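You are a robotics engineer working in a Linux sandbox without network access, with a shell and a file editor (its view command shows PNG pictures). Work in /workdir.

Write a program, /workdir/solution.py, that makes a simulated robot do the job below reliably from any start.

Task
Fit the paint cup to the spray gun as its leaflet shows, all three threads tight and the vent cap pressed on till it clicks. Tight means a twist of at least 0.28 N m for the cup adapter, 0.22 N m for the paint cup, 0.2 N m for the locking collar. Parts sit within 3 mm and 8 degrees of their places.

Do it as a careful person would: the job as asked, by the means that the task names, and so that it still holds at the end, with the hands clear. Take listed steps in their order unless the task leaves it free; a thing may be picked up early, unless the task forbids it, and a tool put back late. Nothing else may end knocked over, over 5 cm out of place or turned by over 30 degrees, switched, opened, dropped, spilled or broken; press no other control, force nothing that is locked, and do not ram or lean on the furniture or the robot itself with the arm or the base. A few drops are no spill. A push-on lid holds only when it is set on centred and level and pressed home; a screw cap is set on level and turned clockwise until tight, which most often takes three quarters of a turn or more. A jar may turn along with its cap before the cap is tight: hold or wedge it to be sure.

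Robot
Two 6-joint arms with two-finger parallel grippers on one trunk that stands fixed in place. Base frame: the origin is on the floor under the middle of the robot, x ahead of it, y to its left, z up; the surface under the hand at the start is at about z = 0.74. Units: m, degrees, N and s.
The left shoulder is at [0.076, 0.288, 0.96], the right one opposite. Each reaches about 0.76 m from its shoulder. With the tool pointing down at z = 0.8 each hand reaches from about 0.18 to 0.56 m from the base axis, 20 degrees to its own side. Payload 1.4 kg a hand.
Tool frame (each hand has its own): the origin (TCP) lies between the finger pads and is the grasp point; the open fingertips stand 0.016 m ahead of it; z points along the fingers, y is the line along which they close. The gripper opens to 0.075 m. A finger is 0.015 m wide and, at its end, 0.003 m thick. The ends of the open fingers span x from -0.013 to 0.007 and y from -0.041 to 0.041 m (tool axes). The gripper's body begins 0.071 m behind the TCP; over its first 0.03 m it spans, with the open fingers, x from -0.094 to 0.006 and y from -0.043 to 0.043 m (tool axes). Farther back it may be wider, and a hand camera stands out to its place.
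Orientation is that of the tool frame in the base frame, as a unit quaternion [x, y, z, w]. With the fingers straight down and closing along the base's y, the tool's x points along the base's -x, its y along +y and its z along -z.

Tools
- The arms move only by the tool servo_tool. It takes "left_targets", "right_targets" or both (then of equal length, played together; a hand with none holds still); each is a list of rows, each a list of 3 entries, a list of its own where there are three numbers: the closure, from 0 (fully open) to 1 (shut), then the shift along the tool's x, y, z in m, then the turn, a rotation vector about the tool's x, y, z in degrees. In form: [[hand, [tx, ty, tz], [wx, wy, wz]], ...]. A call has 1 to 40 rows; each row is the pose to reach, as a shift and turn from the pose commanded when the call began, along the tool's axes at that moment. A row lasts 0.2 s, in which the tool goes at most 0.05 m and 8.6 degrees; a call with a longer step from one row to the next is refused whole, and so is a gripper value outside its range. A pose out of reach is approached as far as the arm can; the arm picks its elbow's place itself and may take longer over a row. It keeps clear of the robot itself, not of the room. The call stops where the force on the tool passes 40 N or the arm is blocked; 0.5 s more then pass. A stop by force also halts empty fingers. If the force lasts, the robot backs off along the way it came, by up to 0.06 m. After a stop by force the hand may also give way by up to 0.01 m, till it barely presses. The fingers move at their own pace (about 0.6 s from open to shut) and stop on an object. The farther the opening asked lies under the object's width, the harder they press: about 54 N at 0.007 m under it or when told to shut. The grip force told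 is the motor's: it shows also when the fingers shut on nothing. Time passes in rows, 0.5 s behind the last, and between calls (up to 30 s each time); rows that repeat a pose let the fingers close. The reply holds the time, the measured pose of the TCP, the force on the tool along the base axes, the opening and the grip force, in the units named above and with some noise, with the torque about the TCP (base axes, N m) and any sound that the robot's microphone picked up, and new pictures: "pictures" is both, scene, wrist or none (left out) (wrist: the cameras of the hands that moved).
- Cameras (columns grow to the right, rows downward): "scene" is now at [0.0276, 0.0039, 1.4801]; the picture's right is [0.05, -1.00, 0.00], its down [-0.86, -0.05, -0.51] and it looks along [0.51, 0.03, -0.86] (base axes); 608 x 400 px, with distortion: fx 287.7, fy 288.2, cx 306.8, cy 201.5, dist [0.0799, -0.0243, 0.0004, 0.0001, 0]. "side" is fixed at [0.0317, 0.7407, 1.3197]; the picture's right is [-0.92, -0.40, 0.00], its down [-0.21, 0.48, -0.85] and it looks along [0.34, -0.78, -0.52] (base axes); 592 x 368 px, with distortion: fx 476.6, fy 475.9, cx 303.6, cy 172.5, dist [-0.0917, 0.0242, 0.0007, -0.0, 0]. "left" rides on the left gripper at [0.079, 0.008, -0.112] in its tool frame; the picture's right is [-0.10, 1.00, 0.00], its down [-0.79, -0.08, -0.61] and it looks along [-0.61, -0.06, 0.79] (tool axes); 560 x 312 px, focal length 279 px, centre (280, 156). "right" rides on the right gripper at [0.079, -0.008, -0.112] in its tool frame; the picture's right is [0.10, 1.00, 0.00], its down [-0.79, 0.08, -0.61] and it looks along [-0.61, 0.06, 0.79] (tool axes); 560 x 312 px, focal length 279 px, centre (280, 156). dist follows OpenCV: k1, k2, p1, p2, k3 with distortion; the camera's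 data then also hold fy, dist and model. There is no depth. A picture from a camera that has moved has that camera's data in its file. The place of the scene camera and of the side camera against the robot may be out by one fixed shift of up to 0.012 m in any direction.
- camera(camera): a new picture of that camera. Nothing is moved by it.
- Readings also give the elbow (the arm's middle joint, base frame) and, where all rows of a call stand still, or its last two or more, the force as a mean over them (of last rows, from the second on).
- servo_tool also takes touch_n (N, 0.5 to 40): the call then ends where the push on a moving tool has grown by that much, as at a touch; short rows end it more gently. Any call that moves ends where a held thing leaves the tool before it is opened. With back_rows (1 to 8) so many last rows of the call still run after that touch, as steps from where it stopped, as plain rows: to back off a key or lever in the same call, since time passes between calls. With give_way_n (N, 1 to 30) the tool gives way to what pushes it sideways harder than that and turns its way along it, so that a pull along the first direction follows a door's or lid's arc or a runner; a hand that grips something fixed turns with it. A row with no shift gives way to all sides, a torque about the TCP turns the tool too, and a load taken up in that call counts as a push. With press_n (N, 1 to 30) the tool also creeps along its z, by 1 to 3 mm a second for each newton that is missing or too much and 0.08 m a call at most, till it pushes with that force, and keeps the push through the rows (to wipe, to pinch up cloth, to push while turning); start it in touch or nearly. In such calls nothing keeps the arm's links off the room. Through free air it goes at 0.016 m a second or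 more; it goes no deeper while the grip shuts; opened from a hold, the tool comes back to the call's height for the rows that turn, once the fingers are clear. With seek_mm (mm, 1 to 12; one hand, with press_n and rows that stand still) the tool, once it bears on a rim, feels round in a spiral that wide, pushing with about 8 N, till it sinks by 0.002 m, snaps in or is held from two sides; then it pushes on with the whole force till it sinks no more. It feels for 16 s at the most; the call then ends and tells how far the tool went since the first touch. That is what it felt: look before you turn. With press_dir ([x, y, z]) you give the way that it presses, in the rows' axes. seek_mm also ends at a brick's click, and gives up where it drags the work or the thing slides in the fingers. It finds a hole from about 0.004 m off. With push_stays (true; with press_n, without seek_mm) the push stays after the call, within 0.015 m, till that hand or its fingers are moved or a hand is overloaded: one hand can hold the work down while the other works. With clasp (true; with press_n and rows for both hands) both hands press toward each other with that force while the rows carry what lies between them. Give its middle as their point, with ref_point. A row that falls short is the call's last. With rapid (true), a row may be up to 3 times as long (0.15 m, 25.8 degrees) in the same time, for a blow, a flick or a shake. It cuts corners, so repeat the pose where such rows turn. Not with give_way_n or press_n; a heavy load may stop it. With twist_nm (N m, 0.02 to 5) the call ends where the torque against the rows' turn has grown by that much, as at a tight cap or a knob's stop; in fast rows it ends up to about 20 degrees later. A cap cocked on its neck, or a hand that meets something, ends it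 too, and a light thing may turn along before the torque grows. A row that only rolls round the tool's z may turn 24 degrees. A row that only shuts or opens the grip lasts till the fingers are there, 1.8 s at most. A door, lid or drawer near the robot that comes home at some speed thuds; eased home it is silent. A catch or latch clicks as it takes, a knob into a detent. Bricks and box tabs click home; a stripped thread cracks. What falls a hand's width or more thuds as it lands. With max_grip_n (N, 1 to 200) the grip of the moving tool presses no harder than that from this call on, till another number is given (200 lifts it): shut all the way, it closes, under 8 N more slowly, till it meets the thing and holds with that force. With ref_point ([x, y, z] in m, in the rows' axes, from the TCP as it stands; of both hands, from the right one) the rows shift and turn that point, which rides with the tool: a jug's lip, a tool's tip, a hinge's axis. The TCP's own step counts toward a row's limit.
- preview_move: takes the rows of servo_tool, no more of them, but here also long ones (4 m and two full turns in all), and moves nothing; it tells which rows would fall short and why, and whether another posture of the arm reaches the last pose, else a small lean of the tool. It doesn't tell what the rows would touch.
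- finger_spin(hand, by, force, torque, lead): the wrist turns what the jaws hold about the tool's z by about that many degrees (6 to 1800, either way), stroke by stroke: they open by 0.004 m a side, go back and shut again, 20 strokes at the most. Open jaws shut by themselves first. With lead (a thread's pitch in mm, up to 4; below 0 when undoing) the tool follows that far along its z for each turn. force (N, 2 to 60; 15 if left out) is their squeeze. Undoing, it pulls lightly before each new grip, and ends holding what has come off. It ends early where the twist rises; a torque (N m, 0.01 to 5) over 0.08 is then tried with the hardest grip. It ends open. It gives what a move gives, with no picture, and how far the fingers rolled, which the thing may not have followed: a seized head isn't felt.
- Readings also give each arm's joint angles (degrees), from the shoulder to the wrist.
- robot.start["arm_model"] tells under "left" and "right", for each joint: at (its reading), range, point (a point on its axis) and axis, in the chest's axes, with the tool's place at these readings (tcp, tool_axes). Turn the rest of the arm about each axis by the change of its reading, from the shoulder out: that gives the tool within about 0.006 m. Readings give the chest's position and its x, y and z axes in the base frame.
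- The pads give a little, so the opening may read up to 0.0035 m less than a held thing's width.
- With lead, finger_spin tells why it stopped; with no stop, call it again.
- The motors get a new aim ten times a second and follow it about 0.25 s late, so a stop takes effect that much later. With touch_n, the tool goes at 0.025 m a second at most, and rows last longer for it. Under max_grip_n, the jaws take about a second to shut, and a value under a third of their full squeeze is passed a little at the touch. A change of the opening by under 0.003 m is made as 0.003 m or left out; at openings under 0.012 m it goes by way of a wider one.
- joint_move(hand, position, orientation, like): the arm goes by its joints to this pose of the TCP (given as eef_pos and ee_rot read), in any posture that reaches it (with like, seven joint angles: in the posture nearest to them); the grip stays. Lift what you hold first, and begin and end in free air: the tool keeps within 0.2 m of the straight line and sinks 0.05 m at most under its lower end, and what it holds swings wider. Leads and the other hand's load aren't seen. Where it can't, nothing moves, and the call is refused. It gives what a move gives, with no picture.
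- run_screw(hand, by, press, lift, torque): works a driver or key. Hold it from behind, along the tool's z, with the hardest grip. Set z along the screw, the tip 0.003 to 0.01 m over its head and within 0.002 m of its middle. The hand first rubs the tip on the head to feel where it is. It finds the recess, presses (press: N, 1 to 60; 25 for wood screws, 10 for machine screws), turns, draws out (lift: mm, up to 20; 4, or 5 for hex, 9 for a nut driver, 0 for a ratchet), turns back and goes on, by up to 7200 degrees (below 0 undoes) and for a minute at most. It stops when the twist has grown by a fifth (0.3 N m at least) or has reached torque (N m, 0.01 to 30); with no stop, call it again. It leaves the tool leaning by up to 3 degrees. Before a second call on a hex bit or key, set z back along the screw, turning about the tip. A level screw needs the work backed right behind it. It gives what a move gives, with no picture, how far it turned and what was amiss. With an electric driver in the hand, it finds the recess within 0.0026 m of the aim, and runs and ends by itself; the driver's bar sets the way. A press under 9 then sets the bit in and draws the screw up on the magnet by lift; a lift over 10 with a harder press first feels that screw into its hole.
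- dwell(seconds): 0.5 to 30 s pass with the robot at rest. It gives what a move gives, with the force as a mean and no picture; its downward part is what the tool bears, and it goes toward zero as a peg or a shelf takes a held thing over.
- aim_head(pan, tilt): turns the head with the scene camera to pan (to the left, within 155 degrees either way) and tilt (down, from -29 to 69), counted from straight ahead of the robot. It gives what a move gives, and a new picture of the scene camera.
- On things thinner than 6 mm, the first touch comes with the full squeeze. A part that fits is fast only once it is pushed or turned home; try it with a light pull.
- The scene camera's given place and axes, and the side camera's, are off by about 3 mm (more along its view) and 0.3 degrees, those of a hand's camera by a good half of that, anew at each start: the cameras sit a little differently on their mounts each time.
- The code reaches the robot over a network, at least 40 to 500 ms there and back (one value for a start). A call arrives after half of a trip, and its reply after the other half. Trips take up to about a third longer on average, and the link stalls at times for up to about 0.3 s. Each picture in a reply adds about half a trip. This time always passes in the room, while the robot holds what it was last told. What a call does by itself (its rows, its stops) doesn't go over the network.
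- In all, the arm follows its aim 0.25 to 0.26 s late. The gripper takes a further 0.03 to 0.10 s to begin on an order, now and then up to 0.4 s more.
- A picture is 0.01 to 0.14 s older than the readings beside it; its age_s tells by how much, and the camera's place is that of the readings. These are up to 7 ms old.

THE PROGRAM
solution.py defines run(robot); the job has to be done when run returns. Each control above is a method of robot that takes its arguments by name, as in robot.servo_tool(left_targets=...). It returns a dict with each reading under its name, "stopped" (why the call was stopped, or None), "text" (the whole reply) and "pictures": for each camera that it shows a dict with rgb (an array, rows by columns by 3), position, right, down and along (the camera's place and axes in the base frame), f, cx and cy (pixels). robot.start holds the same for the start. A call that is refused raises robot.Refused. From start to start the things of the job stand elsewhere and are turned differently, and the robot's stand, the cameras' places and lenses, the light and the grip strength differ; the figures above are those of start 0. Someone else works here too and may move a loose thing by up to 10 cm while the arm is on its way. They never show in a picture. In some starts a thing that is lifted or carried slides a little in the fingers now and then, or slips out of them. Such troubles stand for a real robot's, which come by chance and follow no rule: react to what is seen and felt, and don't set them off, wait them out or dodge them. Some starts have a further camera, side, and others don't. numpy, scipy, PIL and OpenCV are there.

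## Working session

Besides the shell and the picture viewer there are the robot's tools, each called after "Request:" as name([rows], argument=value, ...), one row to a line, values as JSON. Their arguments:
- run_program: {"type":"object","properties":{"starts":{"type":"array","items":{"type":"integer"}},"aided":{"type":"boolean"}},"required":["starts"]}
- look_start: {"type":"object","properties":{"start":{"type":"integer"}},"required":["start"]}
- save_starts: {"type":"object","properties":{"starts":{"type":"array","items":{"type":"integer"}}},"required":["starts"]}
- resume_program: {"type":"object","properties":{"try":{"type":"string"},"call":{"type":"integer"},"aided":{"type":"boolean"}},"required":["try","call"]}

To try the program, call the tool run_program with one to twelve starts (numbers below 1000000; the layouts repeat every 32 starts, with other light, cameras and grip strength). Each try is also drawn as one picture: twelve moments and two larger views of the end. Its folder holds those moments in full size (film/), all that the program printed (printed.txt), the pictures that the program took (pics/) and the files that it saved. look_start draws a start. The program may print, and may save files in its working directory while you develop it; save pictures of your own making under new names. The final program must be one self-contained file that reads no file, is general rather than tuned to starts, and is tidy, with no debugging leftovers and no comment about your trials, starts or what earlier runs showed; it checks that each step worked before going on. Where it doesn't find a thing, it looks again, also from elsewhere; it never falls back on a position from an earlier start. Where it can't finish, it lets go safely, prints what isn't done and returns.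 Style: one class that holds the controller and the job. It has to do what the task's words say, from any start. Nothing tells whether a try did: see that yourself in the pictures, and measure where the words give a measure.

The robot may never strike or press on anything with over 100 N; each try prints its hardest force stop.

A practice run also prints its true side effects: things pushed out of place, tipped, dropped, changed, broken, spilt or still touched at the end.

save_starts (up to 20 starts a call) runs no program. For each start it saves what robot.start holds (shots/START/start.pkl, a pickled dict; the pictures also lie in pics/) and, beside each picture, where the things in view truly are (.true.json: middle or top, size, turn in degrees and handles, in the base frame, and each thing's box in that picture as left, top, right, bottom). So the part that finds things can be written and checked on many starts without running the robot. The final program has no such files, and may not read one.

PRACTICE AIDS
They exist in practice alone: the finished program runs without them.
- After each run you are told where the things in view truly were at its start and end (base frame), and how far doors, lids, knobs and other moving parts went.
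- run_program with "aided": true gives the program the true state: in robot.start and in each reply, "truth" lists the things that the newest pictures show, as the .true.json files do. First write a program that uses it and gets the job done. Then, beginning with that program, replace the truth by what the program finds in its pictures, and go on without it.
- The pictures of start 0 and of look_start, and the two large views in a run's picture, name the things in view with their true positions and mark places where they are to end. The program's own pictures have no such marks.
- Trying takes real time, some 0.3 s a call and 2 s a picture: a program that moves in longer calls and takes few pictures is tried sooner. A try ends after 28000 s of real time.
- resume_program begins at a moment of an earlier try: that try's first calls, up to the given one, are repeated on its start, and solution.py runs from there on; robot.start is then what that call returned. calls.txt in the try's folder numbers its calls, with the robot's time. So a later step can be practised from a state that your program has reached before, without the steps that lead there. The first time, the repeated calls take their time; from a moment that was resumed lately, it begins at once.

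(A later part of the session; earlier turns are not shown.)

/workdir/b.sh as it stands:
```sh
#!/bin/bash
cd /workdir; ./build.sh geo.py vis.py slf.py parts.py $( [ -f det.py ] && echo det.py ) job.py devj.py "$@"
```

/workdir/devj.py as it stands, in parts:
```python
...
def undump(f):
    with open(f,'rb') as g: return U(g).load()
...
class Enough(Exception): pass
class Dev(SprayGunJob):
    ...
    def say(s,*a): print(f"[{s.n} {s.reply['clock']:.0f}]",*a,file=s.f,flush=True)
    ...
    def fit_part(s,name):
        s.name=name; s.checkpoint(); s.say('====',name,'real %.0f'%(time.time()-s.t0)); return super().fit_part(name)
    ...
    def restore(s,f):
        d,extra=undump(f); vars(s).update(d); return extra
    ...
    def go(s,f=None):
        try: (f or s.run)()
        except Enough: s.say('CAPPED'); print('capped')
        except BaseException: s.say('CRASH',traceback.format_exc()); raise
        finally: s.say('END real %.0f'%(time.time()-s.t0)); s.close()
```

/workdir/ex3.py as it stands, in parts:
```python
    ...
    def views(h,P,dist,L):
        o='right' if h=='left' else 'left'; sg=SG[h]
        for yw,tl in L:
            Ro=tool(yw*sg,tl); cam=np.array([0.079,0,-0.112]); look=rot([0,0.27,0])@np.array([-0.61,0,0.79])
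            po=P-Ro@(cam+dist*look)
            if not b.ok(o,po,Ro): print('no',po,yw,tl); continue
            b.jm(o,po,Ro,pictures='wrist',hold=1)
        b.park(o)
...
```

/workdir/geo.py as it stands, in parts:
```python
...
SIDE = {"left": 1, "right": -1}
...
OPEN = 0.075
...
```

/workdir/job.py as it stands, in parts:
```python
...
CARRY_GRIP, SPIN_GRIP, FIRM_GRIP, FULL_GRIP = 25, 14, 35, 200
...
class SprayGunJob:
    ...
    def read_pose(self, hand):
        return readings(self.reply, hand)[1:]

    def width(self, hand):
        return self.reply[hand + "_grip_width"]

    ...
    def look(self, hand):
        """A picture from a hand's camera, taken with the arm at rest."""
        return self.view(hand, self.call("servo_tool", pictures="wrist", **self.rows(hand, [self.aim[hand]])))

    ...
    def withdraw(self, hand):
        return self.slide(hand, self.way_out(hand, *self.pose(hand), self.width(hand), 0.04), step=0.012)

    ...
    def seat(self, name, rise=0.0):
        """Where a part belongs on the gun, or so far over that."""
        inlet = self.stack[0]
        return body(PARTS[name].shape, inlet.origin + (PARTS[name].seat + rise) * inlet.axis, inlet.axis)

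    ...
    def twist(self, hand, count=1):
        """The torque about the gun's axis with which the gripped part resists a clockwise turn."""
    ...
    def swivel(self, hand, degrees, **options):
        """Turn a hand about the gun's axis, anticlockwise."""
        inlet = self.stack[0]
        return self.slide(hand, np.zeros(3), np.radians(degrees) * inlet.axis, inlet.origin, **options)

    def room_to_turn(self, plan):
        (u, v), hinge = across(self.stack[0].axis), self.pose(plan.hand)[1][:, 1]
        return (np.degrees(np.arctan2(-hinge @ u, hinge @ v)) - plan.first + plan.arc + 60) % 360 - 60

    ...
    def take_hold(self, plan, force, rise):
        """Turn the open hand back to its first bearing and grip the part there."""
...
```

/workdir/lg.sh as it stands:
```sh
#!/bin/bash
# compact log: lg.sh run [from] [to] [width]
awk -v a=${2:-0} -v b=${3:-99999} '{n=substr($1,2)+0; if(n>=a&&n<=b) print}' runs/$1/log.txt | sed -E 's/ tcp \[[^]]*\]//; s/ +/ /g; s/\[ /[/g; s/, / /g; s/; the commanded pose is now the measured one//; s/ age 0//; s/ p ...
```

```bash
cd /workdir; ls runs/023_start31/ | tr '\n' ' '; grep -n "snug True\|====" runs/023_start31/log.txt | head -5 | cut -c1-100; ./lg.sh 023_start31 200 260 120 | grep -A3 "snug True"; sed -n 222,232p runs/023_start31/calls.txt | cut -c1-160; cat ex10.py | head -30
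```

```text
calls.pkl calls.txt cp111.pkl cp296.pkl cp350.pkl cp505.pkl cp559.pkl cp56.pkl cp615.pkl cp671.pkl cp829.pkl cp903.pkl film film.png log.txt pics printed.txt sheet0.png sheet1.png sheet2.png sheet3.png solution.py views.pkl 11:[56 66] ==== sealing ring real 380
29:[111 169] ==== cup adapter real 508
79:[245 411]   snug True tw 0.14 part  tcp [397.8  49.4 885.7] lag [ 0.5 -0.6  0.1] F [0.4, -0.3, 0.
93:[296 467] ==== plug filter real 926
111:[350 554] ==== paint cup real 1034
[245 411] snug True tw 0.14 lag [0.5 -0.6 0.1] F [0.4 -0.3 0.1] T [0.0 0.04 0.14] w 0.0261 11.7
[252 420] tight 1.8 tw 0.31 lag [0.2 -0. 0.3] F [-3.3 0.5 -0.3] T [0.12 -0.03 0.31] w 0.0256 55.6
[253 420] tight 3.3 tw 0.23 lag [-0.2 -0.6 0.8] F [-0.7 -0.3 0.3] T [0.07 -0.05 0.23] w 0.0256 54.9
[254 421] tight 6.3 tw 0.31 lag [-0.5 -0.9 0.5] F [-1.8 -0.4 -0.3] T [0.08 -0.11 0.31] w 0.0256 55.2
222 380.2 s servo_tool
223 385.9 s servo_tool
224 387.0 s servo_tool
225 388.0 s servo_tool
226 389.6 s servo_tool
227 390.4 s servo_tool
228 391.4 s servo_tool
229 392.4 s servo_tool
230 393.5 s dwell
231 394.8 s servo_tool
232 395.6 s servo_tool
from devj import *
def run(robot):
    j=Dev(robot)
    try:
        vs,pts=j.calibrate(); dump(pts,'points.pkl')
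        dump((j.errors,j.T),'errors.pkl')
    finally: j.close()
```

```bash
cd /workdir; cat > ex11.py <<'EOF'
from devj import *
class X(Dev):
    def tighten(s,plan,wanted):
        h=plan.hand; s.take_hold(plan,FULL_GRIP,0.0); tw=0
        for i in range(60):
            s.swivel(h,-1.5); tw=s.twist(h,3); s.look(h)
            s.say('X cmd %.1f tw %.2f'%(plan.arc-s.room_to_turn(plan),tw),[s.T[k]['yaw'] for k in ('cup adapter','paint cup','spray gun')],s.n-s.T['cup adapter']['n'],s.n-s.T['paint cup']['n'])
            if tw>0.9: break
        raise Enough()
def run(robot):
    j=X(robot); j.restore('/workdir/runs/023_start31/cp111.pkl'); j.aim={h:j.read_pose(h) for h in SIDE}; j.closure={h:1-j.width(h)/OPEN for h in SIDE}
    def f():
        j.stack.append(j.seat('cup adapter')); del j.loose['cup adapter']; j.withdraw('left'); j.fit_part('paint cup')
    j.go(f)
EOF
./b.sh ex11.py; grep -n "adapter" runs/023_start31/log.txt | grep inspect | cut -c1-60; python - <<'EOF'
from devj import *
vs=undump('runs/023_start31/views.pkl'); print([(v.n,v.T['cup adapter']['yaw']) for v in vs if 140<v.n<520 and v.T['cup adapter']['n']>=v.n-1][::2])
EOF
```

```text
44:[166 261] inspect adapter 0.60 at [-0.6  0.4  3.3] lean 0
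92:[296 467] inspect adapter 0.61 at [0.3 0.1 0.2] lean 1.1 
[(141, -121.0), (154, -121.0), (163, -121.0), (169, -121.0), (296, -139.0), (302, -139.0), (311, -139.0), (318, -139.0), (322, -139.0), (338, -139.0), (347, -139.0), (353, -139.0), (359, -139.0), (370, -139.0), (377, -139.0), (389, -139.0), (393, -139.0), (404, -138.0), (502, -146.0), (508, -146.0), (514, -146.0)]
```

Request:
resume_program(try="023_start31", call=247, aided=true)

```text
start 31: the program ran to its end; ended at 850 s after 343 calls; force stops 0; side effects: sg cup is still touched; picture: runs/024_start31/film.png
truly, at the start (base frame, m): sealing ring middle [0.404, -0.059, 0.753], turned 110.0 degrees; plug filter middle [0.27, 0.397, 0.761], turned -17.0 degrees; cup liner middle [0.422, 0.23, 0.771], turned 73.0 degrees; paint strainer middle [0.278, -0.024, 0.757], turned -7.0 degrees; cup lid middle [0.342, -0.264, 0.763], turned -147.0 degrees; cup adapter middle [0.355, -0.067, 0.762], turned -101.0 degrees; paint cup middle [0.489, 0.076, 0.78], turned 131.0 degrees; locking collar middle [0.284, 0.145, 0.767], turned -8.0 degrees; vent cap middle [0.478, -0.022, 0.756], turned 162.0 degrees; spray gun middle [0.397, 0.036, 0.817], turned -90.0 degrees; gun parts board middle [0.377, 0.053, 0.791], turned -90.0 degrees; spray gun leaflet middle [0.65, 0.07, 0.873], turned -93.0 degrees
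truly, at the end (base frame, m): sealing ring middle [0.397, 0.056, 0.867], turned 46.0 degrees; plug filter middle [0.271, 0.397, 0.761], turned -17.0 degrees; cup liner middle [0.422, 0.23, 0.771], turned 73.0 degrees; paint strainer middle [0.278, -0.024, 0.757], turned -7.0 degrees; cup lid middle [0.342, -0.264, 0.763], turned -147.0 degrees; cup adapter middle [0.396, 0.056, 0.884], turned -174.0 degrees; paint cup middle [0.396, 0.057, 0.916], turned -9.0 degrees; locking collar middle [0.284, 0.145, 0.767], turned -8.0 degrees; vent cap middle [0.478, -0.022, 0.756], turned 162.0 degrees; spray gun middle [0.397, 0.037, 0.818], turned -91.0 degrees; gun parts board middle [0.377, 0.053, 0.791], turned -90.0 degrees; spray gun leaflet middle [0.65, 0.07, 0.873], turned -93.0 degrees
capped
```

```bash
cd /workdir; ls; grep ' X ' runs/024_start31/log.txt | cut -c1-200; grep -n -i 'heard\|crack' runs/024_start31/log.txt | head -20; cat ex11.py
```

```text
__pycache__
b.sh
ba.py
build.sh
c1.py
cal.py
d0.py
d1.py
d10.py
d11.py
d12.py
d13.py
d2.py
d3.py
d4.py
d5.py
d6.py
d7.py
d8.py
d9.py
det.py
dev.py
devj.py
dv.py
ed.py
ex1.py
ex10.py
ex11.py
ex2.py
ex3.py
ex4.py
ex5.py
ex6.py
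ex7.py
ex8.py
ex9.py
fd.py
fitk.py
full.py
geo.py
job.py
k1.py
kin.py
lg.sh
lib.py
m1.py
m2.py
m3.py
m4.py
m5.py
old
parts.py
pics
prof.py
pv.py
q1.py
q2.py
q3.py
q4.py
runs
shots
slf.py
sm.sh
solution.py
start0
t1.py
t10.py
t11.py
t12.py
t13.py
t2.py
t3.py
t4.py
t5.py
t6.py
t7.py
t8.py
t9.py
tcal.py
tmp
tools.py
vis.py
[242 639] X cmd 0.5 tw 0.06 [-128.0, 52.0, -91.0] 0 0
[246 643] X cmd 1.3 tw 0.12 [-129.0, 51.0, -91.0] 0 0
[250 647] X cmd 2.8 tw 0.13 [-130.0, 50.0, -91.0] 0 0
[254 651] X cmd 4.4 tw 0.17 [-130.0, 48.0, -91.0] 0 0
[258 655] X cmd 5.4 tw 0.15 [-131.0, 47.0, -91.0] 0 0
[262 659] X cmd 7.0 tw 0.18 [-132.0, 46.0, -91.0] 0 0
[266 663] X cmd 8.5 tw 0.19 [-132.0, 44.0, -91.0] 0 0
[270 667] X cmd 10.0 tw 0.19 [-133.0, 43.0, -91.0] 0 0
[274 671] X cmd 11.6 tw 0.20 [-134.0, 41.0, -91.0] 0 0
[278 675] X cmd 12.9 tw 0.20 [-134.0, 40.0, -91.0] 0 0
[282 679] X cmd 14.4 tw 0.25 [-135.0, 39.0, -91.0] 0 0
[286 683] X cmd 15.7 tw 0.21 [-136.0, 37.0, -91.0] 0 0
[290 687] X cmd 17.2 tw 0.23 [-136.0, 36.0, -91.0] 0 0
[294 690] X cmd 18.7 tw 0.24 [-137.0, 34.0, -91.0] 0 0
[298 695] X cmd 20.1 tw 0.21 [-138.0, 33.0, -91.0] 0 0
[302 699] X cmd 21.4 tw 0.26 [-139.0, 32.0, -91.0] 0 0
[306 703] X cmd 22.8 tw 0.27 [-139.0, 30.0, -91.0] 0 0
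[310 707] X cmd 24.4 tw 0.29 [-140.0, 29.0, -91.0] 0 0
[314 710] X cmd 25.8 tw 0.25 [-141.0, 27.0, -91.0] 0 0
[318 714] X cmd 27.6 tw 0.24 [-141.0, 26.0, -91.0] 0 0
[322 718] X cmd 28.9 tw 0.29 [-142.0, 25.0, -91.0] 0 0
[326 722] X cmd 30.2 tw 0.28 [-143.0, 23.0, -91.0] 0 0
[330 726] X cmd 31.6 tw 0.32 [-143.0, 22.0, -91.0] 0 0
[334 730] X cmd 33.2 tw 0.30 [-144.0, 20.0, -91.0] 0 0
[338 734] X cmd 34.2 tw 0.32 [-145.0, 20.0, -91.0] 0 0
[342 738] X cmd 35.3 tw 0.49 [-146.0, 19.0, -91.0] 0 0
[346 742] X cmd 36.6 tw 0.56 [-147.0, 17.0, -91.0] 0 0
[350 746] X cmd 37.8 tw 0.54 [-148.0, 16.0, -91.0] 0 0
[354 750] X cmd 39.2 tw 0.53 [-149.0, 15.0, -91.0] 0 0
[358 755] X cmd 40.6 tw 0.56 [-151.0, 14.0, -91.0] 0 0
[362 758] X cmd 42.0 tw 0.62 [-152.0, 12.0, -91.0] 0 0
[366 762] X cmd 43.2 tw 0.61 [-153.0, 11.0, -91.0] 0 0
[370 766] X cmd 44.6 tw 0.62 [-154.0, 10.0, -91.0] 0 0
[374 770] X cmd 45.9 tw 0.71 [-155.0, 9.0, -91.0] 0 0
[378 774] X cmd 47.4 tw 0.69 [-157.0, 7.0, -91.0] 0 0
[382 778] X cmd 48.7 tw 0.68 [-158.0, 6.0, -91.0] 0 0
[386 782] X cmd 50.0 tw 0.67 [-159.0, 5.0, -91.0] 0 0
[390 786] X cmd 51.5 tw 0.75 [-160.0, 4.0, -91.0] 0 0
[394 790] X cmd 53.2 tw 0.73 [-161.0, 3.0, -91.0] 0 0
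[398 794] X cmd 54.4 tw 0.67 [-162.0, 2.0, -91.0] 0 0
[402 798] X cmd 56.3 tw 0.68 [-163.0, 1.0, -91.0] 0 0
[406 802] X cmd 57.7 tw 0.65 [-164.0, 0.0, -91.0] 0 0
[410 806] X cmd 59.5 tw 0.61 [-165.0, -1.0, -91.0] 0 0
[414 810] X cmd 61.4 tw 0.62 [-165.0, -1.0, -91.0] 0 0
[418 814] X cmd 63.2 tw 0.47 [-166.0, -2.0, -91.0] 0 0
[422 818] X cmd 65.2 tw 0.46 [-166.0, -2.0, -91.0] 0 0
[426 822] X cmd 65.8 tw 0.56 [-167.0, -3.0, -91.0] 0 0
[430 826] X cmd 66.9 tw 0.61 [-168.0, -3.0, -91.0] 0 0
[434 830] X cmd 67.8 tw 0.69 [-168.0, -4.0, -91.0] 0 0
[438 834] X cmd 69.0 tw 0.77 [-169.0, -5.0, -91.0] 0 0
[442 838] X cmd 70.2 tw 0.87 [-170.0, -6.0, -91.0] 0 0
[446 842] X cmd 71.2 tw 0.86 [-171.0, -7.0, -91.0] 0 0
[450 846] X cmd 72.5 tw 0.90 [-172.0, -8.0, -91.0] 0 0
[454 850] X cmd 73.7 tw 0.95 [-173.0, -9.0, -91.0] 0 0
from devj import *
class X(Dev):
    def tighten(s,plan,wanted):
        h=plan.hand; s.take_hold(plan,FULL_GRIP,0.0); tw=0
        for i in range(60):
            s.swivel(h,-1.5); tw=s.twist(h,3); s.look(h)
            s.say('X cmd %.1f tw %.2f'%(plan.arc-s.room_to_turn(plan),tw),[s.T[k]['yaw'] for k in ('cup adapter','paint cup','spray gun')],s.n-s.T['cup adapter']['n'],s.n-s.T['paint cup']['n'])
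            if tw>0.9: break
        raise Enough()
def run(robot):
    j=X(robot); j.restore('/workdir/runs/023_start31/cp111.pkl'); j.aim={h:j.read_pose(h) for h in SIDE}; j.closure={h:1-j.width(h)/OPEN for h in SIDE}
    def f():
        j.stack.append(j.seat('cup adapter')); del j.loose['cup adapter']; j.withdraw('left'); j.fit_part('paint cup')
    j.go(f)
```

```bash
cd /workdir; wc -l geo.py vis.py slf.py parts.py det.py job.py devj.py; sed -n 1,420p job.py
```

```text
   167 geo.py
   350 vis.py
   113 slf.py
    68 parts.py
   193 det.py
  1058 job.py
   114 devj.py
  2063 total
from det import *

# ---------------------------------------------------------------- the job
CAMERA_PLACE = np.array([0.079, 0.0, -0.112])
PUSHING_TIP, HOOK = np.array([0.004, 0.0, 0.016]), np.array([-0.003, 0.0, 0.009])
SLIM = 0.8
CARRY_GRIP, SPIN_GRIP, FIRM_GRIP, FULL_GRIP = 25, 14, 35, 200
PICK_PLAY, RELEASE_PLAY, TIGHT_PLAY = 0.02, 0.012, 0.009
STIFFNESS = np.array([80.0, 80, 80, 10, 10, 10])
BEARINGS = np.arange(0, 360, 10.0)
SURVEY = [(0.30, 0.38, 0.90, -10, 0, 0), (0.40, 0.33, 0.92, -60, 15, 15), (0.40, 0.22, 0.96, 5, 25, -15),
          (0.40, 0.10, 0.97, -45, 25, -10), (0.33, 0.0, 0.97, 20, 20, 0), (0.24, 0.08, 0.95, -10, 0, 20),
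          (0.24, 0.2, 0.89, -50, 5, -15), (0.29, 0.25, 0.87, 15, -5, 10)]
PLAINEST_FIRST = ["locking collar", "cup lid", "paint strainer", "sealing ring", "vent cap", "cup adapter",
                  "plug filter", "cup liner", "paint cup"]


def readings(reply, hand):
    """An arm's joint angles, TCP and tool axes as a reply tells them."""
    return (np.radians(reply[hand + "_joint angles"])[JOINTS], np.array(reply[hand + "_eef_pos"]),
            Rotation.from_quat(reply[hand + "_ee_rot"]).as_matrix())


def carried(thing, place, axes):
    """A body given in tool axes, in the base frame."""
    return body(thing.shape, place + axes @ thing.origin, axes @ thing.axis)


def in_tool(thing, place, axes):
    return body(thing.shape, (thing.origin - place) @ axes, thing.axis @ axes)


def poses_round(thing, bearing, pitch, level):
    """Tool poses that pinch a body at a level, from bearings round its axis."""
    axes = np.column_stack([*across(thing.axis), thing.axis]) @ pointing(bearing, pitch)
    return pinch_place(thing, axes, level), axes


def pinch_place(thing, axes, level):
    return thing.origin + np.multiply.outer(level, thing.axis) - axes @ PINCH


def shortfall(value, enough):
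    return np.maximum(1 - value / enough, 0)


class Setback(Exception):
    """A step went wrong and has to be taken up again."""


class NoWay(Setback):
    """No way was found to make a move."""


class SprayGunJob:
    """Drives both arms through the leaflet's steps, checking each one in the hand cameras."""

    def __init__(self, robot):
        self.robot, self.reply = robot, robot.start
        self.errors = {hand: np.zeros(len(ERROR_SPREAD)) for hand in SIDE}
        self.aim = {hand: self.read_pose(hand) for hand in SIDE}
        self.closure = dict.fromkeys(SIDE, 0.0)
        self.held = dict.fromkeys(SIDE)
        self.loose, self.stack, self.blocks = {}, [], []
        self.table, self.board, self.clicked = TABLE_HEIGHT, None, False
        self.last_grip, self.shunned = None, []
        self.random = np.random.default_rng(0)

    # ------------------------------------------------------------ readings and pictures

    def call(self, control, **arguments):
        self.reply = getattr(self.robot, control)(**arguments)
        self.clicked |= bool(re.search("heard:.*(snap|click)", self.reply["text"]))
        return self.reply

    def read_pose(self, hand):
        return readings(self.reply, hand)[1:]

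    def width(self, hand):
        return self.reply[hand + "_grip_width"]

    def pose(self, hand, reply=None):
        q, place, axes = readings(reply or self.reply, hand)
        return corrected(SIDE[hand], q, self.errors[hand], place, axes)

    def joints(self, hand):
        return self.solve(hand, *self.pose(hand))

    def in_hand(self, hand):
        return carried(self.held[hand].thing, *self.pose(hand))

    def look(self, hand):
        """A picture from a hand's camera, taken with the arm at rest."""
        return self.view(hand, self.call("servo_tool", pictures="wrist", **self.rows(hand, [self.aim[hand]])))

    def view(self, hand, reply):
        picture = reply["pictures"][hand]
        axes = Rotation.from_matrix(np.c_[picture["right"], picture["down"], picture["along"]]).as_matrix()
        view = Record(camera=hand, q=readings(reply, hand)[0], read_eye=np.array(picture["position"]), read_axes=axes,
                      focal=picture["f"], centre=np.array([picture["cx"], picture["cy"]]) - 0.5, slack=0.0007,
                      rgb=picture["rgb"], image=cv2.GaussianBlur(picture["rgb"].astype(np.float32), (0, 0), 0.6),
                      hands=[(*self.pose(one, reply), reply[one + "_grip_width"]) for one in SIDE],
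                      blocks=self.blocks, maps={})
        place_camera(view, self.errors[hand])
        return view

    # ------------------------------------------------------------ where the arms can be

    def solve(self, hand, place, axes):
        return inverse(SIDE[hand], place - arm_shift(SIDE[hand], self.errors[hand]), axes)

    def slack(self, hand, q):
        """How far (degrees) the joints are from their ends, from a stretched elbow and from a wrist's flip."""
        read = q - self.errors[hand][:6]
        ends = np.degrees(np.minimum(read - JOINT_LOW, JOINT_HIGH - read)) - [0, 0, 0, 1.5, 20, 0]
        return np.minimum(ends.min(-1), np.degrees(q[..., 2]) - 24)

    def obstacles(self, but=None):
        return [thing for name, thing in self.loose.items() if name != but] + self.stack

    def room_distance(self, points, things):
        """Distance of points from the table, the fixed things and these bodies."""
        shape, points = points.shape[:-1], points.reshape(-1, 3)
        nearest = points[:, 2] - self.table
        for block in self.blocks:
            nearest = np.minimum(nearest, box_distance(block, points))
        for thing in things:
            offset = points - middle(thing)
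            near = np.einsum("ni,ni->n", offset, offset) < (thing.shape.reach + 0.08) ** 2
            nearest[near] = np.minimum(nearest[near], distance(thing, points[near]))
        return nearest.reshape(shape)

    def balls(self, hand, q, width):
        return arm_balls(SIDE[hand], q, width) + arm_shift(SIDE[hand], self.errors[hand])

    def body_clearance(self, hand, q, width, other=True):
        """Room left between an arm and the robot's trunk, its own upper arm and the other arm."""
        balls, joints = arm_balls(SIDE[hand], q - self.errors[hand][:6], width), forward(SIDE[hand], q)[2]
        trunk = np.linalg.norm(np.maximum(balls[..., ::2] - [0.166, 0.89], 0), axis=-1)
        shoulder, elbow = joints[..., None, 1, :], joints[..., None, 2, :]
        own = np.minimum(segment_distance(arm_base(SIDE[hand]) - 0.1 * UP, arm_base(SIDE[hand]), balls) - 0.065,
                         segment_distance(shoulder, elbow, balls) - 0.05)
        own[..., len(HAND_BALLS):] = 1
        nearest = (np.minimum(trunk, own) - BALL_RADII).min(-1)
        if other:
            far = arm_balls(SIDE[OTHER[hand]], readings(self.reply, OTHER[hand])[0], self.width(OTHER[hand]))
            some = np.r_[0:len(HAND_BALLS) - 8:4, len(HAND_BALLS) - 8:len(BALL_RADII)]
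            gaps = np.linalg.norm(balls[..., some, None, :] - far[some], axis=-1) - BALL_RADII[some]
            nearest = np.minimum(nearest, (gaps.min(-1) - BALL_RADII[some]).min(-1) - 0.05)
        return nearest

    def clearance(self, hand, q, width):
        """Room left round an arm, and round what it carries, at these joint angles (any batch)."""
        nearest = (self.room_distance(self.balls(hand, q, width), self.obstacles()) - BALL_RADII).min(-1)
        if self.held[hand]:
            place, axes = forward(SIDE[hand], q)[:2]
            place = place + arm_shift(SIDE[hand], self.errors[hand])
            points = place[..., None, :] + rim_points(self.held[hand].thing) @ np.swapaxes(axes, -1, -2)
            nearest = np.minimum(nearest, self.room_distance(points, self.obstacles()).min(-1))
        return np.minimum(nearest, self.body_clearance(hand, q, width) + 0.01)

    # ------------------------------------------------------------ moving

    def to_read(self, hand, q):
        """The pose that the readings show when the joints truly stand at q."""
        read = q - joint_errors(SIDE[hand], q, self.errors[hand])
        return forward(SIDE[hand], q - joint_errors(SIDE[hand], read, self.errors[hand]))[:2]

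    def rows(self, hand, poses):
        (place, axes), turn, rows = self.aim[hand], np.zeros(3), []
        for p, a in poses:
            short = log(axes.T @ a)
            turn = min(short, short - 2 * np.pi * unit(short), key=lambda way: np.linalg.norm(way - turn))
            rows.append([self.closure[hand], ((p - place) @ axes).tolist(), np.degrees(turn).tolist()])
        return {hand + "_targets": rows}

    def play(self, hand, poses, **options):
        """Send poses, as the readings tell them, as rows; returns why the call stopped, or None."""
        for start in range(0, len(poses), 40):
            batch = poses[start:start + 40]
            reply = self.call("servo_tool", **self.rows(hand, batch), **options)
            stopped = reply["stopped"] or ("out of reach" if "short by" in reply["text"] else None)
            self.aim[hand] = self.read_pose(hand) if stopped else batch[-1]
            if f"({OTHER[hand]} hand)" in (stopped or ""):
                self.aim[OTHER[hand]] = self.read_pose(OTHER[hand])
            self.check_holds()
            if stopped:
                if self.held[hand] and not self.held[OTHER[hand]] and "other arm" in reply["text"]:
                    self.park(OTHER[hand])
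                return stopped
        return None

    def check_holds(self):
        for hand, held in self.held.items():
            if held and self.width(hand) < 2 * held.radius - 0.006:
                self.loose[held.name] = posed(held.thing.shape, self.pose(hand)[0], UP, self.board)
                self.held[hand] = None
                raise Setback(f"the {held.name} slipped out of the fingers")

    def slide(self, hand, shift, turn=np.zeros(3), pivot=None, step=0.02, rest=0, **options):
        """Move the tool from its present aim by a shift and a turn about a pivot, in the true base frame."""
        place, axes = self.pose(hand)
        pivot = place if pivot is None else pivot
        sweep = np.linalg.norm(shift) + np.linalg.norm(np.cross(turn, place - pivot))
        count = int(max(1, np.ceil(sweep / step), np.ceil(np.degrees(np.linalg.norm(turn)) / 8)))
        turns = rot(np.outer(np.arange(count + 1) / count, turn))
        places = pivot + np.outer(np.arange(count + 1) / count, shift) + turns @ (place - pivot)
        (p0, a0), *reads = [self.to_read(hand, q) for q in self.solve(hand, places, turns @ axes)]
        aim_place, aim_axes = self.aim[hand]
        poses = [(aim_place + p - p0, a @ a0.T @ aim_axes) for p, a in reads]
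        return self.play(hand, poses + poses[-1:] * rest, **options)

    def slide_to(self, hand, place, axes, **options):
        here, now = self.pose(hand)
        return self.slide(hand, place - here, log(axes @ now.T), **options)

    def settle(self, hand, place, axes, within=0.001):
        for _ in range(3):
            here, now = self.pose(hand)
            if np.linalg.norm(place - here) < within and np.linalg.norm(log(axes @ now.T)) < 0.02:
                return
            self.slide_to(hand, place, axes, rest=1)

    def approach(self, hand, place, axes):
        """Cover the last stretch to a pose, slowly at the end."""
        self.slide_to(hand, place + 0.15 * (self.pose(hand)[0] - place), axes, step=0.012, rest=1)
        self.settle(hand, place, axes)
        if np.linalg.norm(self.pose(hand)[0] - place) > 0.005:
            raise Setback(f"the {hand} hand did not get to its place")

    def route(self, hand, goal, width):
        """The shortest smooth joint path found that keeps clear of everything, or None."""
        start, t = inverse(SIDE[hand], *self.aim[hand]), np.linspace(0, 1, 21)[:, None]
        start = start + joint_errors(SIDE[hand], start, self.errors[hand]) if start[2] else self.joints(hand)
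        ends = self.clearance(hand, np.array([start, goal]), width)
        line, lift = start + t * (goal - start), np.radians([0, -25, 0, 0, 0, 0])
        for spread in (0, 0.3, 0.6, 1.0, 1.0, 1.5, 1.5, 2.0, 2.0):
            bends = spread * (lift * self.random.random((40 if spread else 1, 2, 1, 1)) + self.random.normal(
                0, np.radians([20, 15, 25, 20, 12, 12]), (40 if spread else 1, 2, 1, 6)))
            paths = line + 3 * t * (1 - t) * ((1 - t) * bends[:, 0] + t * bends[:, 1])
            paths = paths[self.slack(hand, paths).min(1) > min(2, self.slack(hand, line[::20]).min() - 0.1)]
            lengths = np.linalg.norm(np.diff(paths, axis=1) * [3, 3, 2, 1, 1, 0.7], axis=2).sum(1)
            for path in paths[np.argsort(lengths)]:
                gone = np.r_[0, np.linalg.norm(np.diff(forward(SIDE[hand], path)[0], axis=0), axis=1).cumsum()]
                needed = np.minimum(ends[0] + 0.15 * gone, ends[1] + 0.15 * (gone[-1] - gone)) - 0.002
                if (self.clearance(hand, path, width) > np.minimum(needed, 0.02)).all():
                    return path
        return None

    def travel(self, hand, place, axes):
        """Go to a pose through free air."""
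        width = self.width(hand) if self.held[hand] else OPEN * (1 - self.closure[hand])
        for _ in range(3):
            path = self.route(hand, self.solve(hand, place, axes), width)
            if path is None:
                break
            poses = self.paced(hand, path)
            short = re.search(r"short: row ([\d ]+)", self.preview(self.rows(hand, poses[::-1][::len(poses) // 40 + 1][::-1])))
            if short and int(short[1].split()[-1]) > 2:
                continue
            if re.search("force|outside", self.play(hand, poses) or ""):
                raise Setback(f"the {hand} arm met something on its way")
            here, now = self.pose(hand)
            if np.linalg.norm(here - place) < 0.03 and np.linalg.norm(log(axes @ now.T)) < 0.17:
                return
            self.aim[hand] = self.read_pose(hand)
        raise NoWay(f"the {hand} arm found no clear way")

    def preview(self, rows):
        return self.robot.preview_move(**rows)["text"]

    def paced(self, hand, path):
        """A joint path as poses a row apart, with a soft start and end."""
        places, frames = forward(SIDE[hand], path)[:2]
        rows = np.maximum(np.linalg.norm(np.diff(places, axis=0), axis=1) / 0.04,
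                          np.linalg.norm(log(frames[1:] @ np.swapaxes(frames[:-1], 1, 2)), axis=1) / 0.125)
        done = np.r_[0, rows.cumsum()]
        marks = np.r_[np.linspace(0, max(done[-1] - 0.5, 0), int(done[-1]) + 2)[:-1] + min(0.3, done[-1]),
                      max(done[-1] - 0.3, 0), done[-1]]
        poses = [self.to_read(hand, np.array([np.interp(mark, done, joint) for joint in path.T]))
                 for mark in np.sort(marks)]
        return self.lead_in(hand, poses[0]) + poses

    def lead_in(self, hand, pose):
        """Rows from the present aim toward a pose, where that is more than one row away."""
        place, axes = self.aim[hand]
        shift, turn = pose[0] - place, log(pose[1] @ axes.T)
        count = int(max(np.linalg.norm(shift) / 0.04, np.linalg.norm(turn) / 0.125)) + 1
        return [(place + shift * i / count, rot(turn * i / count) @ axes) for i in range(1, count)]

    def lean_on(self, hand, place, axes, forces, point):
        """Stay at a true tool pose while pushing with one force after another at a point given in tool axes."""
        q = self.solve(hand, place, axes)
        tcp, _, joints, hinges = forward(SIDE[hand], q)
        levers = np.cross(hinges, tcp + axes @ point - joints)
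        poses = [self.to_read(hand, q + levers @ force / STIFFNESS) for force in forces]
        return self.play(hand, self.lead_in(hand, poses[0]) + poses)

    def relax(self, hand):
        """Stop pushing, by aiming at where the tool is."""
        self.play(hand, self.lead_in(hand, self.read_pose(hand)) + [self.read_pose(hand)])

    def set_opening(self, hand, width, force=None):
        self.closure[hand] = float(np.clip(1 - width / OPEN, 0, 1))
        self.play(hand, [self.aim[hand]], **({"max_grip_n": force} if force else {}))

    def let_go(self, hand, radius):
        """Open the fingers just clear of a part, which then counts as loose where it is."""
        self.relax(hand)
        if self.held[hand]:
            self.loose[self.held[hand].name], self.held[hand] = self.in_hand(hand), None
        self.set_opening(hand, 2 * radius + RELEASE_PLAY)

    def way_out(self, hand, place, axes, width, gap=0.035):
        """The shift, up or back along the fingers, that takes a hand most clearly away from a pose."""
        shifts = gap * unit(np.array([UP, UP - axes[:, 2], -axes[:, 2]]))
        places = place + np.linspace(0.2, 1, 5)[:, None, None] * shifts
        q = self.solve(hand, places, np.broadcast_to(axes, (5, 3, 3, 3)))
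        room = self.clearance(hand, q, width)
        merit = np.minimum(room.min(0), 0.004) + 0.1 * np.minimum(room[-1], 0.02) - (self.slack(hand, q).min(0) < 1)
        return shifts[np.argmax(merit - [0, 1e-5, 2e-5])]

    def withdraw(self, hand):
        return self.slide(hand, self.way_out(hand, *self.pose(hand), self.width(hand), 0.04), step=0.012)

    def park(self, hand):
        place = np.array([0.29, 0.33 * SIDE[hand], 0.98])
        if np.linalg.norm(self.pose(hand)[0] - place) > 0.025:
            self.closure[hand] = self.closure[hand] if self.held[hand] else SLIM
            self.travel(hand, place, pointing(0, 10))

    # ------------------------------------------------------------ looking

    def face(self, hand, target, span, elevation, avoid=()):
        """Turn a camera on a point from about this far and this high (degrees), across other bearings."""
        yaw, tilt, away, sideways, ahead = combinations(np.arange(-120, 121, 12), np.arange(0, 81, 10),
                                                        span * np.array([1, 1.25, 1.6]), [-0.4, 0, 0.4], [0.35, 0.5])
        axes = pointing(yaw, tilt)
        rays = np.einsum("nij,nj->ni", axes, unit(np.c_[-ahead, sideways, np.ones(len(yaw))]))
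        places = target - away[:, None] * rays - axes @ CAMERA_PLACE
        q = self.solve(hand, places, axes)
        cost = (np.abs(np.degrees(np.arcsin(-rays[:, 2])) - elevation) / 20 + 2 * away / span + np.abs(sideways)
                + 0.25 * np.linalg.norm(q - self.joints(hand), axis=1) - ahead + 4 * shortfall(q[:, 2], 0.95))
        for bearing in avoid:
            cost += 3 * (unit(rays * [1, 1, 0]) @ bearing) ** 2
        order = np.argsort(cost)
        order = order[((self.slack(hand, q) > 6) & (places[:, 2] > self.table + 0.09))[order]]
        far = self.balls(OTHER[hand], self.joints(OTHER[hand]), self.width(OTHER[hand]))
        between = [thing for thing in self.obstacles() if np.linalg.norm((middle(thing) - target)[:2]) > 0.02]
        self.closure[hand] = 0.0
        for start in range(0, len(order), 40):
            batch = order[start:start + 40]
            sight = target - np.linspace(0.04, away[batch], 16, axis=1)[..., None] * rays[batch, None]
            behind = np.linalg.norm(sight[:, 1:, None] - far, axis=-1) - BALL_RADII
            good = ((self.clearance(hand, q[batch], OPEN) > 0.02) & (behind.min((1, 2)) > 0.012)
                    & (self.room_distance(sight, between).min(1) > 0.008))
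            for i in batch[good][:3]:
                with suppress(NoWay):
                    return self.travel(hand, places[i], axes[i])
        raise NoWay(f"the {hand} hand found nowhere to look from")

    def look_round(self, hand, target, span, elevation, count=2):
        """Views of a point from different sides."""
        views, bearings = [], []
        for _ in range(count):
            self.face(hand, target, span, elevation, bearings)
            views.append(self.look(hand))
            bearings.append(unit((target - views[-1].eye) * [1, 1, 0]))
        return views

    def look_down_on(self, target, span, count=2):
        """Views of a place on the table with the nearer hand, or else the other one; none if neither can."""
        for hand in sorted(SIDE, key=lambda hand: -SIDE[hand] * target[1]):
            with suppress(NoWay):
                self.park(OTHER[hand])
                return self.look_round(hand, target, span, 48, count)
        return []

    def survey(self):
        """Look at the table from all round, work out what the readings are out by, and find the gun."""
        shots = []
        for hand in SIDE:
            self.park(hand)
        for shift in ((0, 0, 0), (0.03, -0.02, 0.04), (-0.03, 0.02, 0.07)):
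            for hand, side in SIDE.items():
                for x, y, z, yaw, tilt, roll in SURVEY:
                    with suppress(NoWay):
                        self.travel(hand, np.add([x, y * side, z], shift), pointing(yaw * side, tilt, roll * side))
                        shots.append((self.look(hand), self.reply))
                self.park(hand)
            self.errors, points = calibrate([view for view, _ in shots])
            views = [self.view(view.camera, reply) for view, reply in shots]
            inlet, support = find_inlet(views)
            self.note("inlet", inlet, support, len(points))
            if len(points) > 150 and support > 0.25:
                self.map_room(inlet, find_heading(views, inlet), points)
                return views
        raise Setback("the spray gun was not found")

    def map_room(self, inlet, heading, points):
        """Put in the board, the leaflet, the robot's trunk, the gun in its stand and a fence at each side."""
        axes, foot = about(2, heading), inlet.origin - INLET_OVER_BOARD * UP
        self.stack, self.table = [inlet, body(SPIGOT, inlet.origin, inlet.axis)], foot[2] - BOARD_THICKNESS
        self.board = box((*BOARD_LOW, -0.05), (*BOARD_HIGH, 0), foot, axes)
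        self.blocks += [self.board, find_leaflet(points, foot), box((-0.4, -0.4, 0), (0.145, 0.4, 0.882)),
                        *(box(low, high, foot, axes) for low, high in np.array(GUN_BOXES + FENCES) / 1000)]

    # ------------------------------------------------------------ finding the parts

    def spot(self, name, views, near=None):
        """Note a part's best pose in these views, anywhere or near a place; returns how sure that is."""
        shape, others = PARTS[name].shape, self.obstacles(but=name)
        spots = likely_spots(shape, views, self.blocks, others) if near is None else [near]
        thing, before = find_part(shape, spots, views, self.board, others), self.loose.pop(name, None)
        self.note("spot", name, thing, views, near is not None)
        if thing is None or thing.score < POSSIBLE:
            return 0.0
        head = before.axis if before else unit(thing.origin - self.board.centre)
        if shape.two_way and thing.axis @ (UP + 0.5 * head) < 0:
            thing.origin, thing.axis = thing.origin + shape.high * thing.axis, -thing.axis
```

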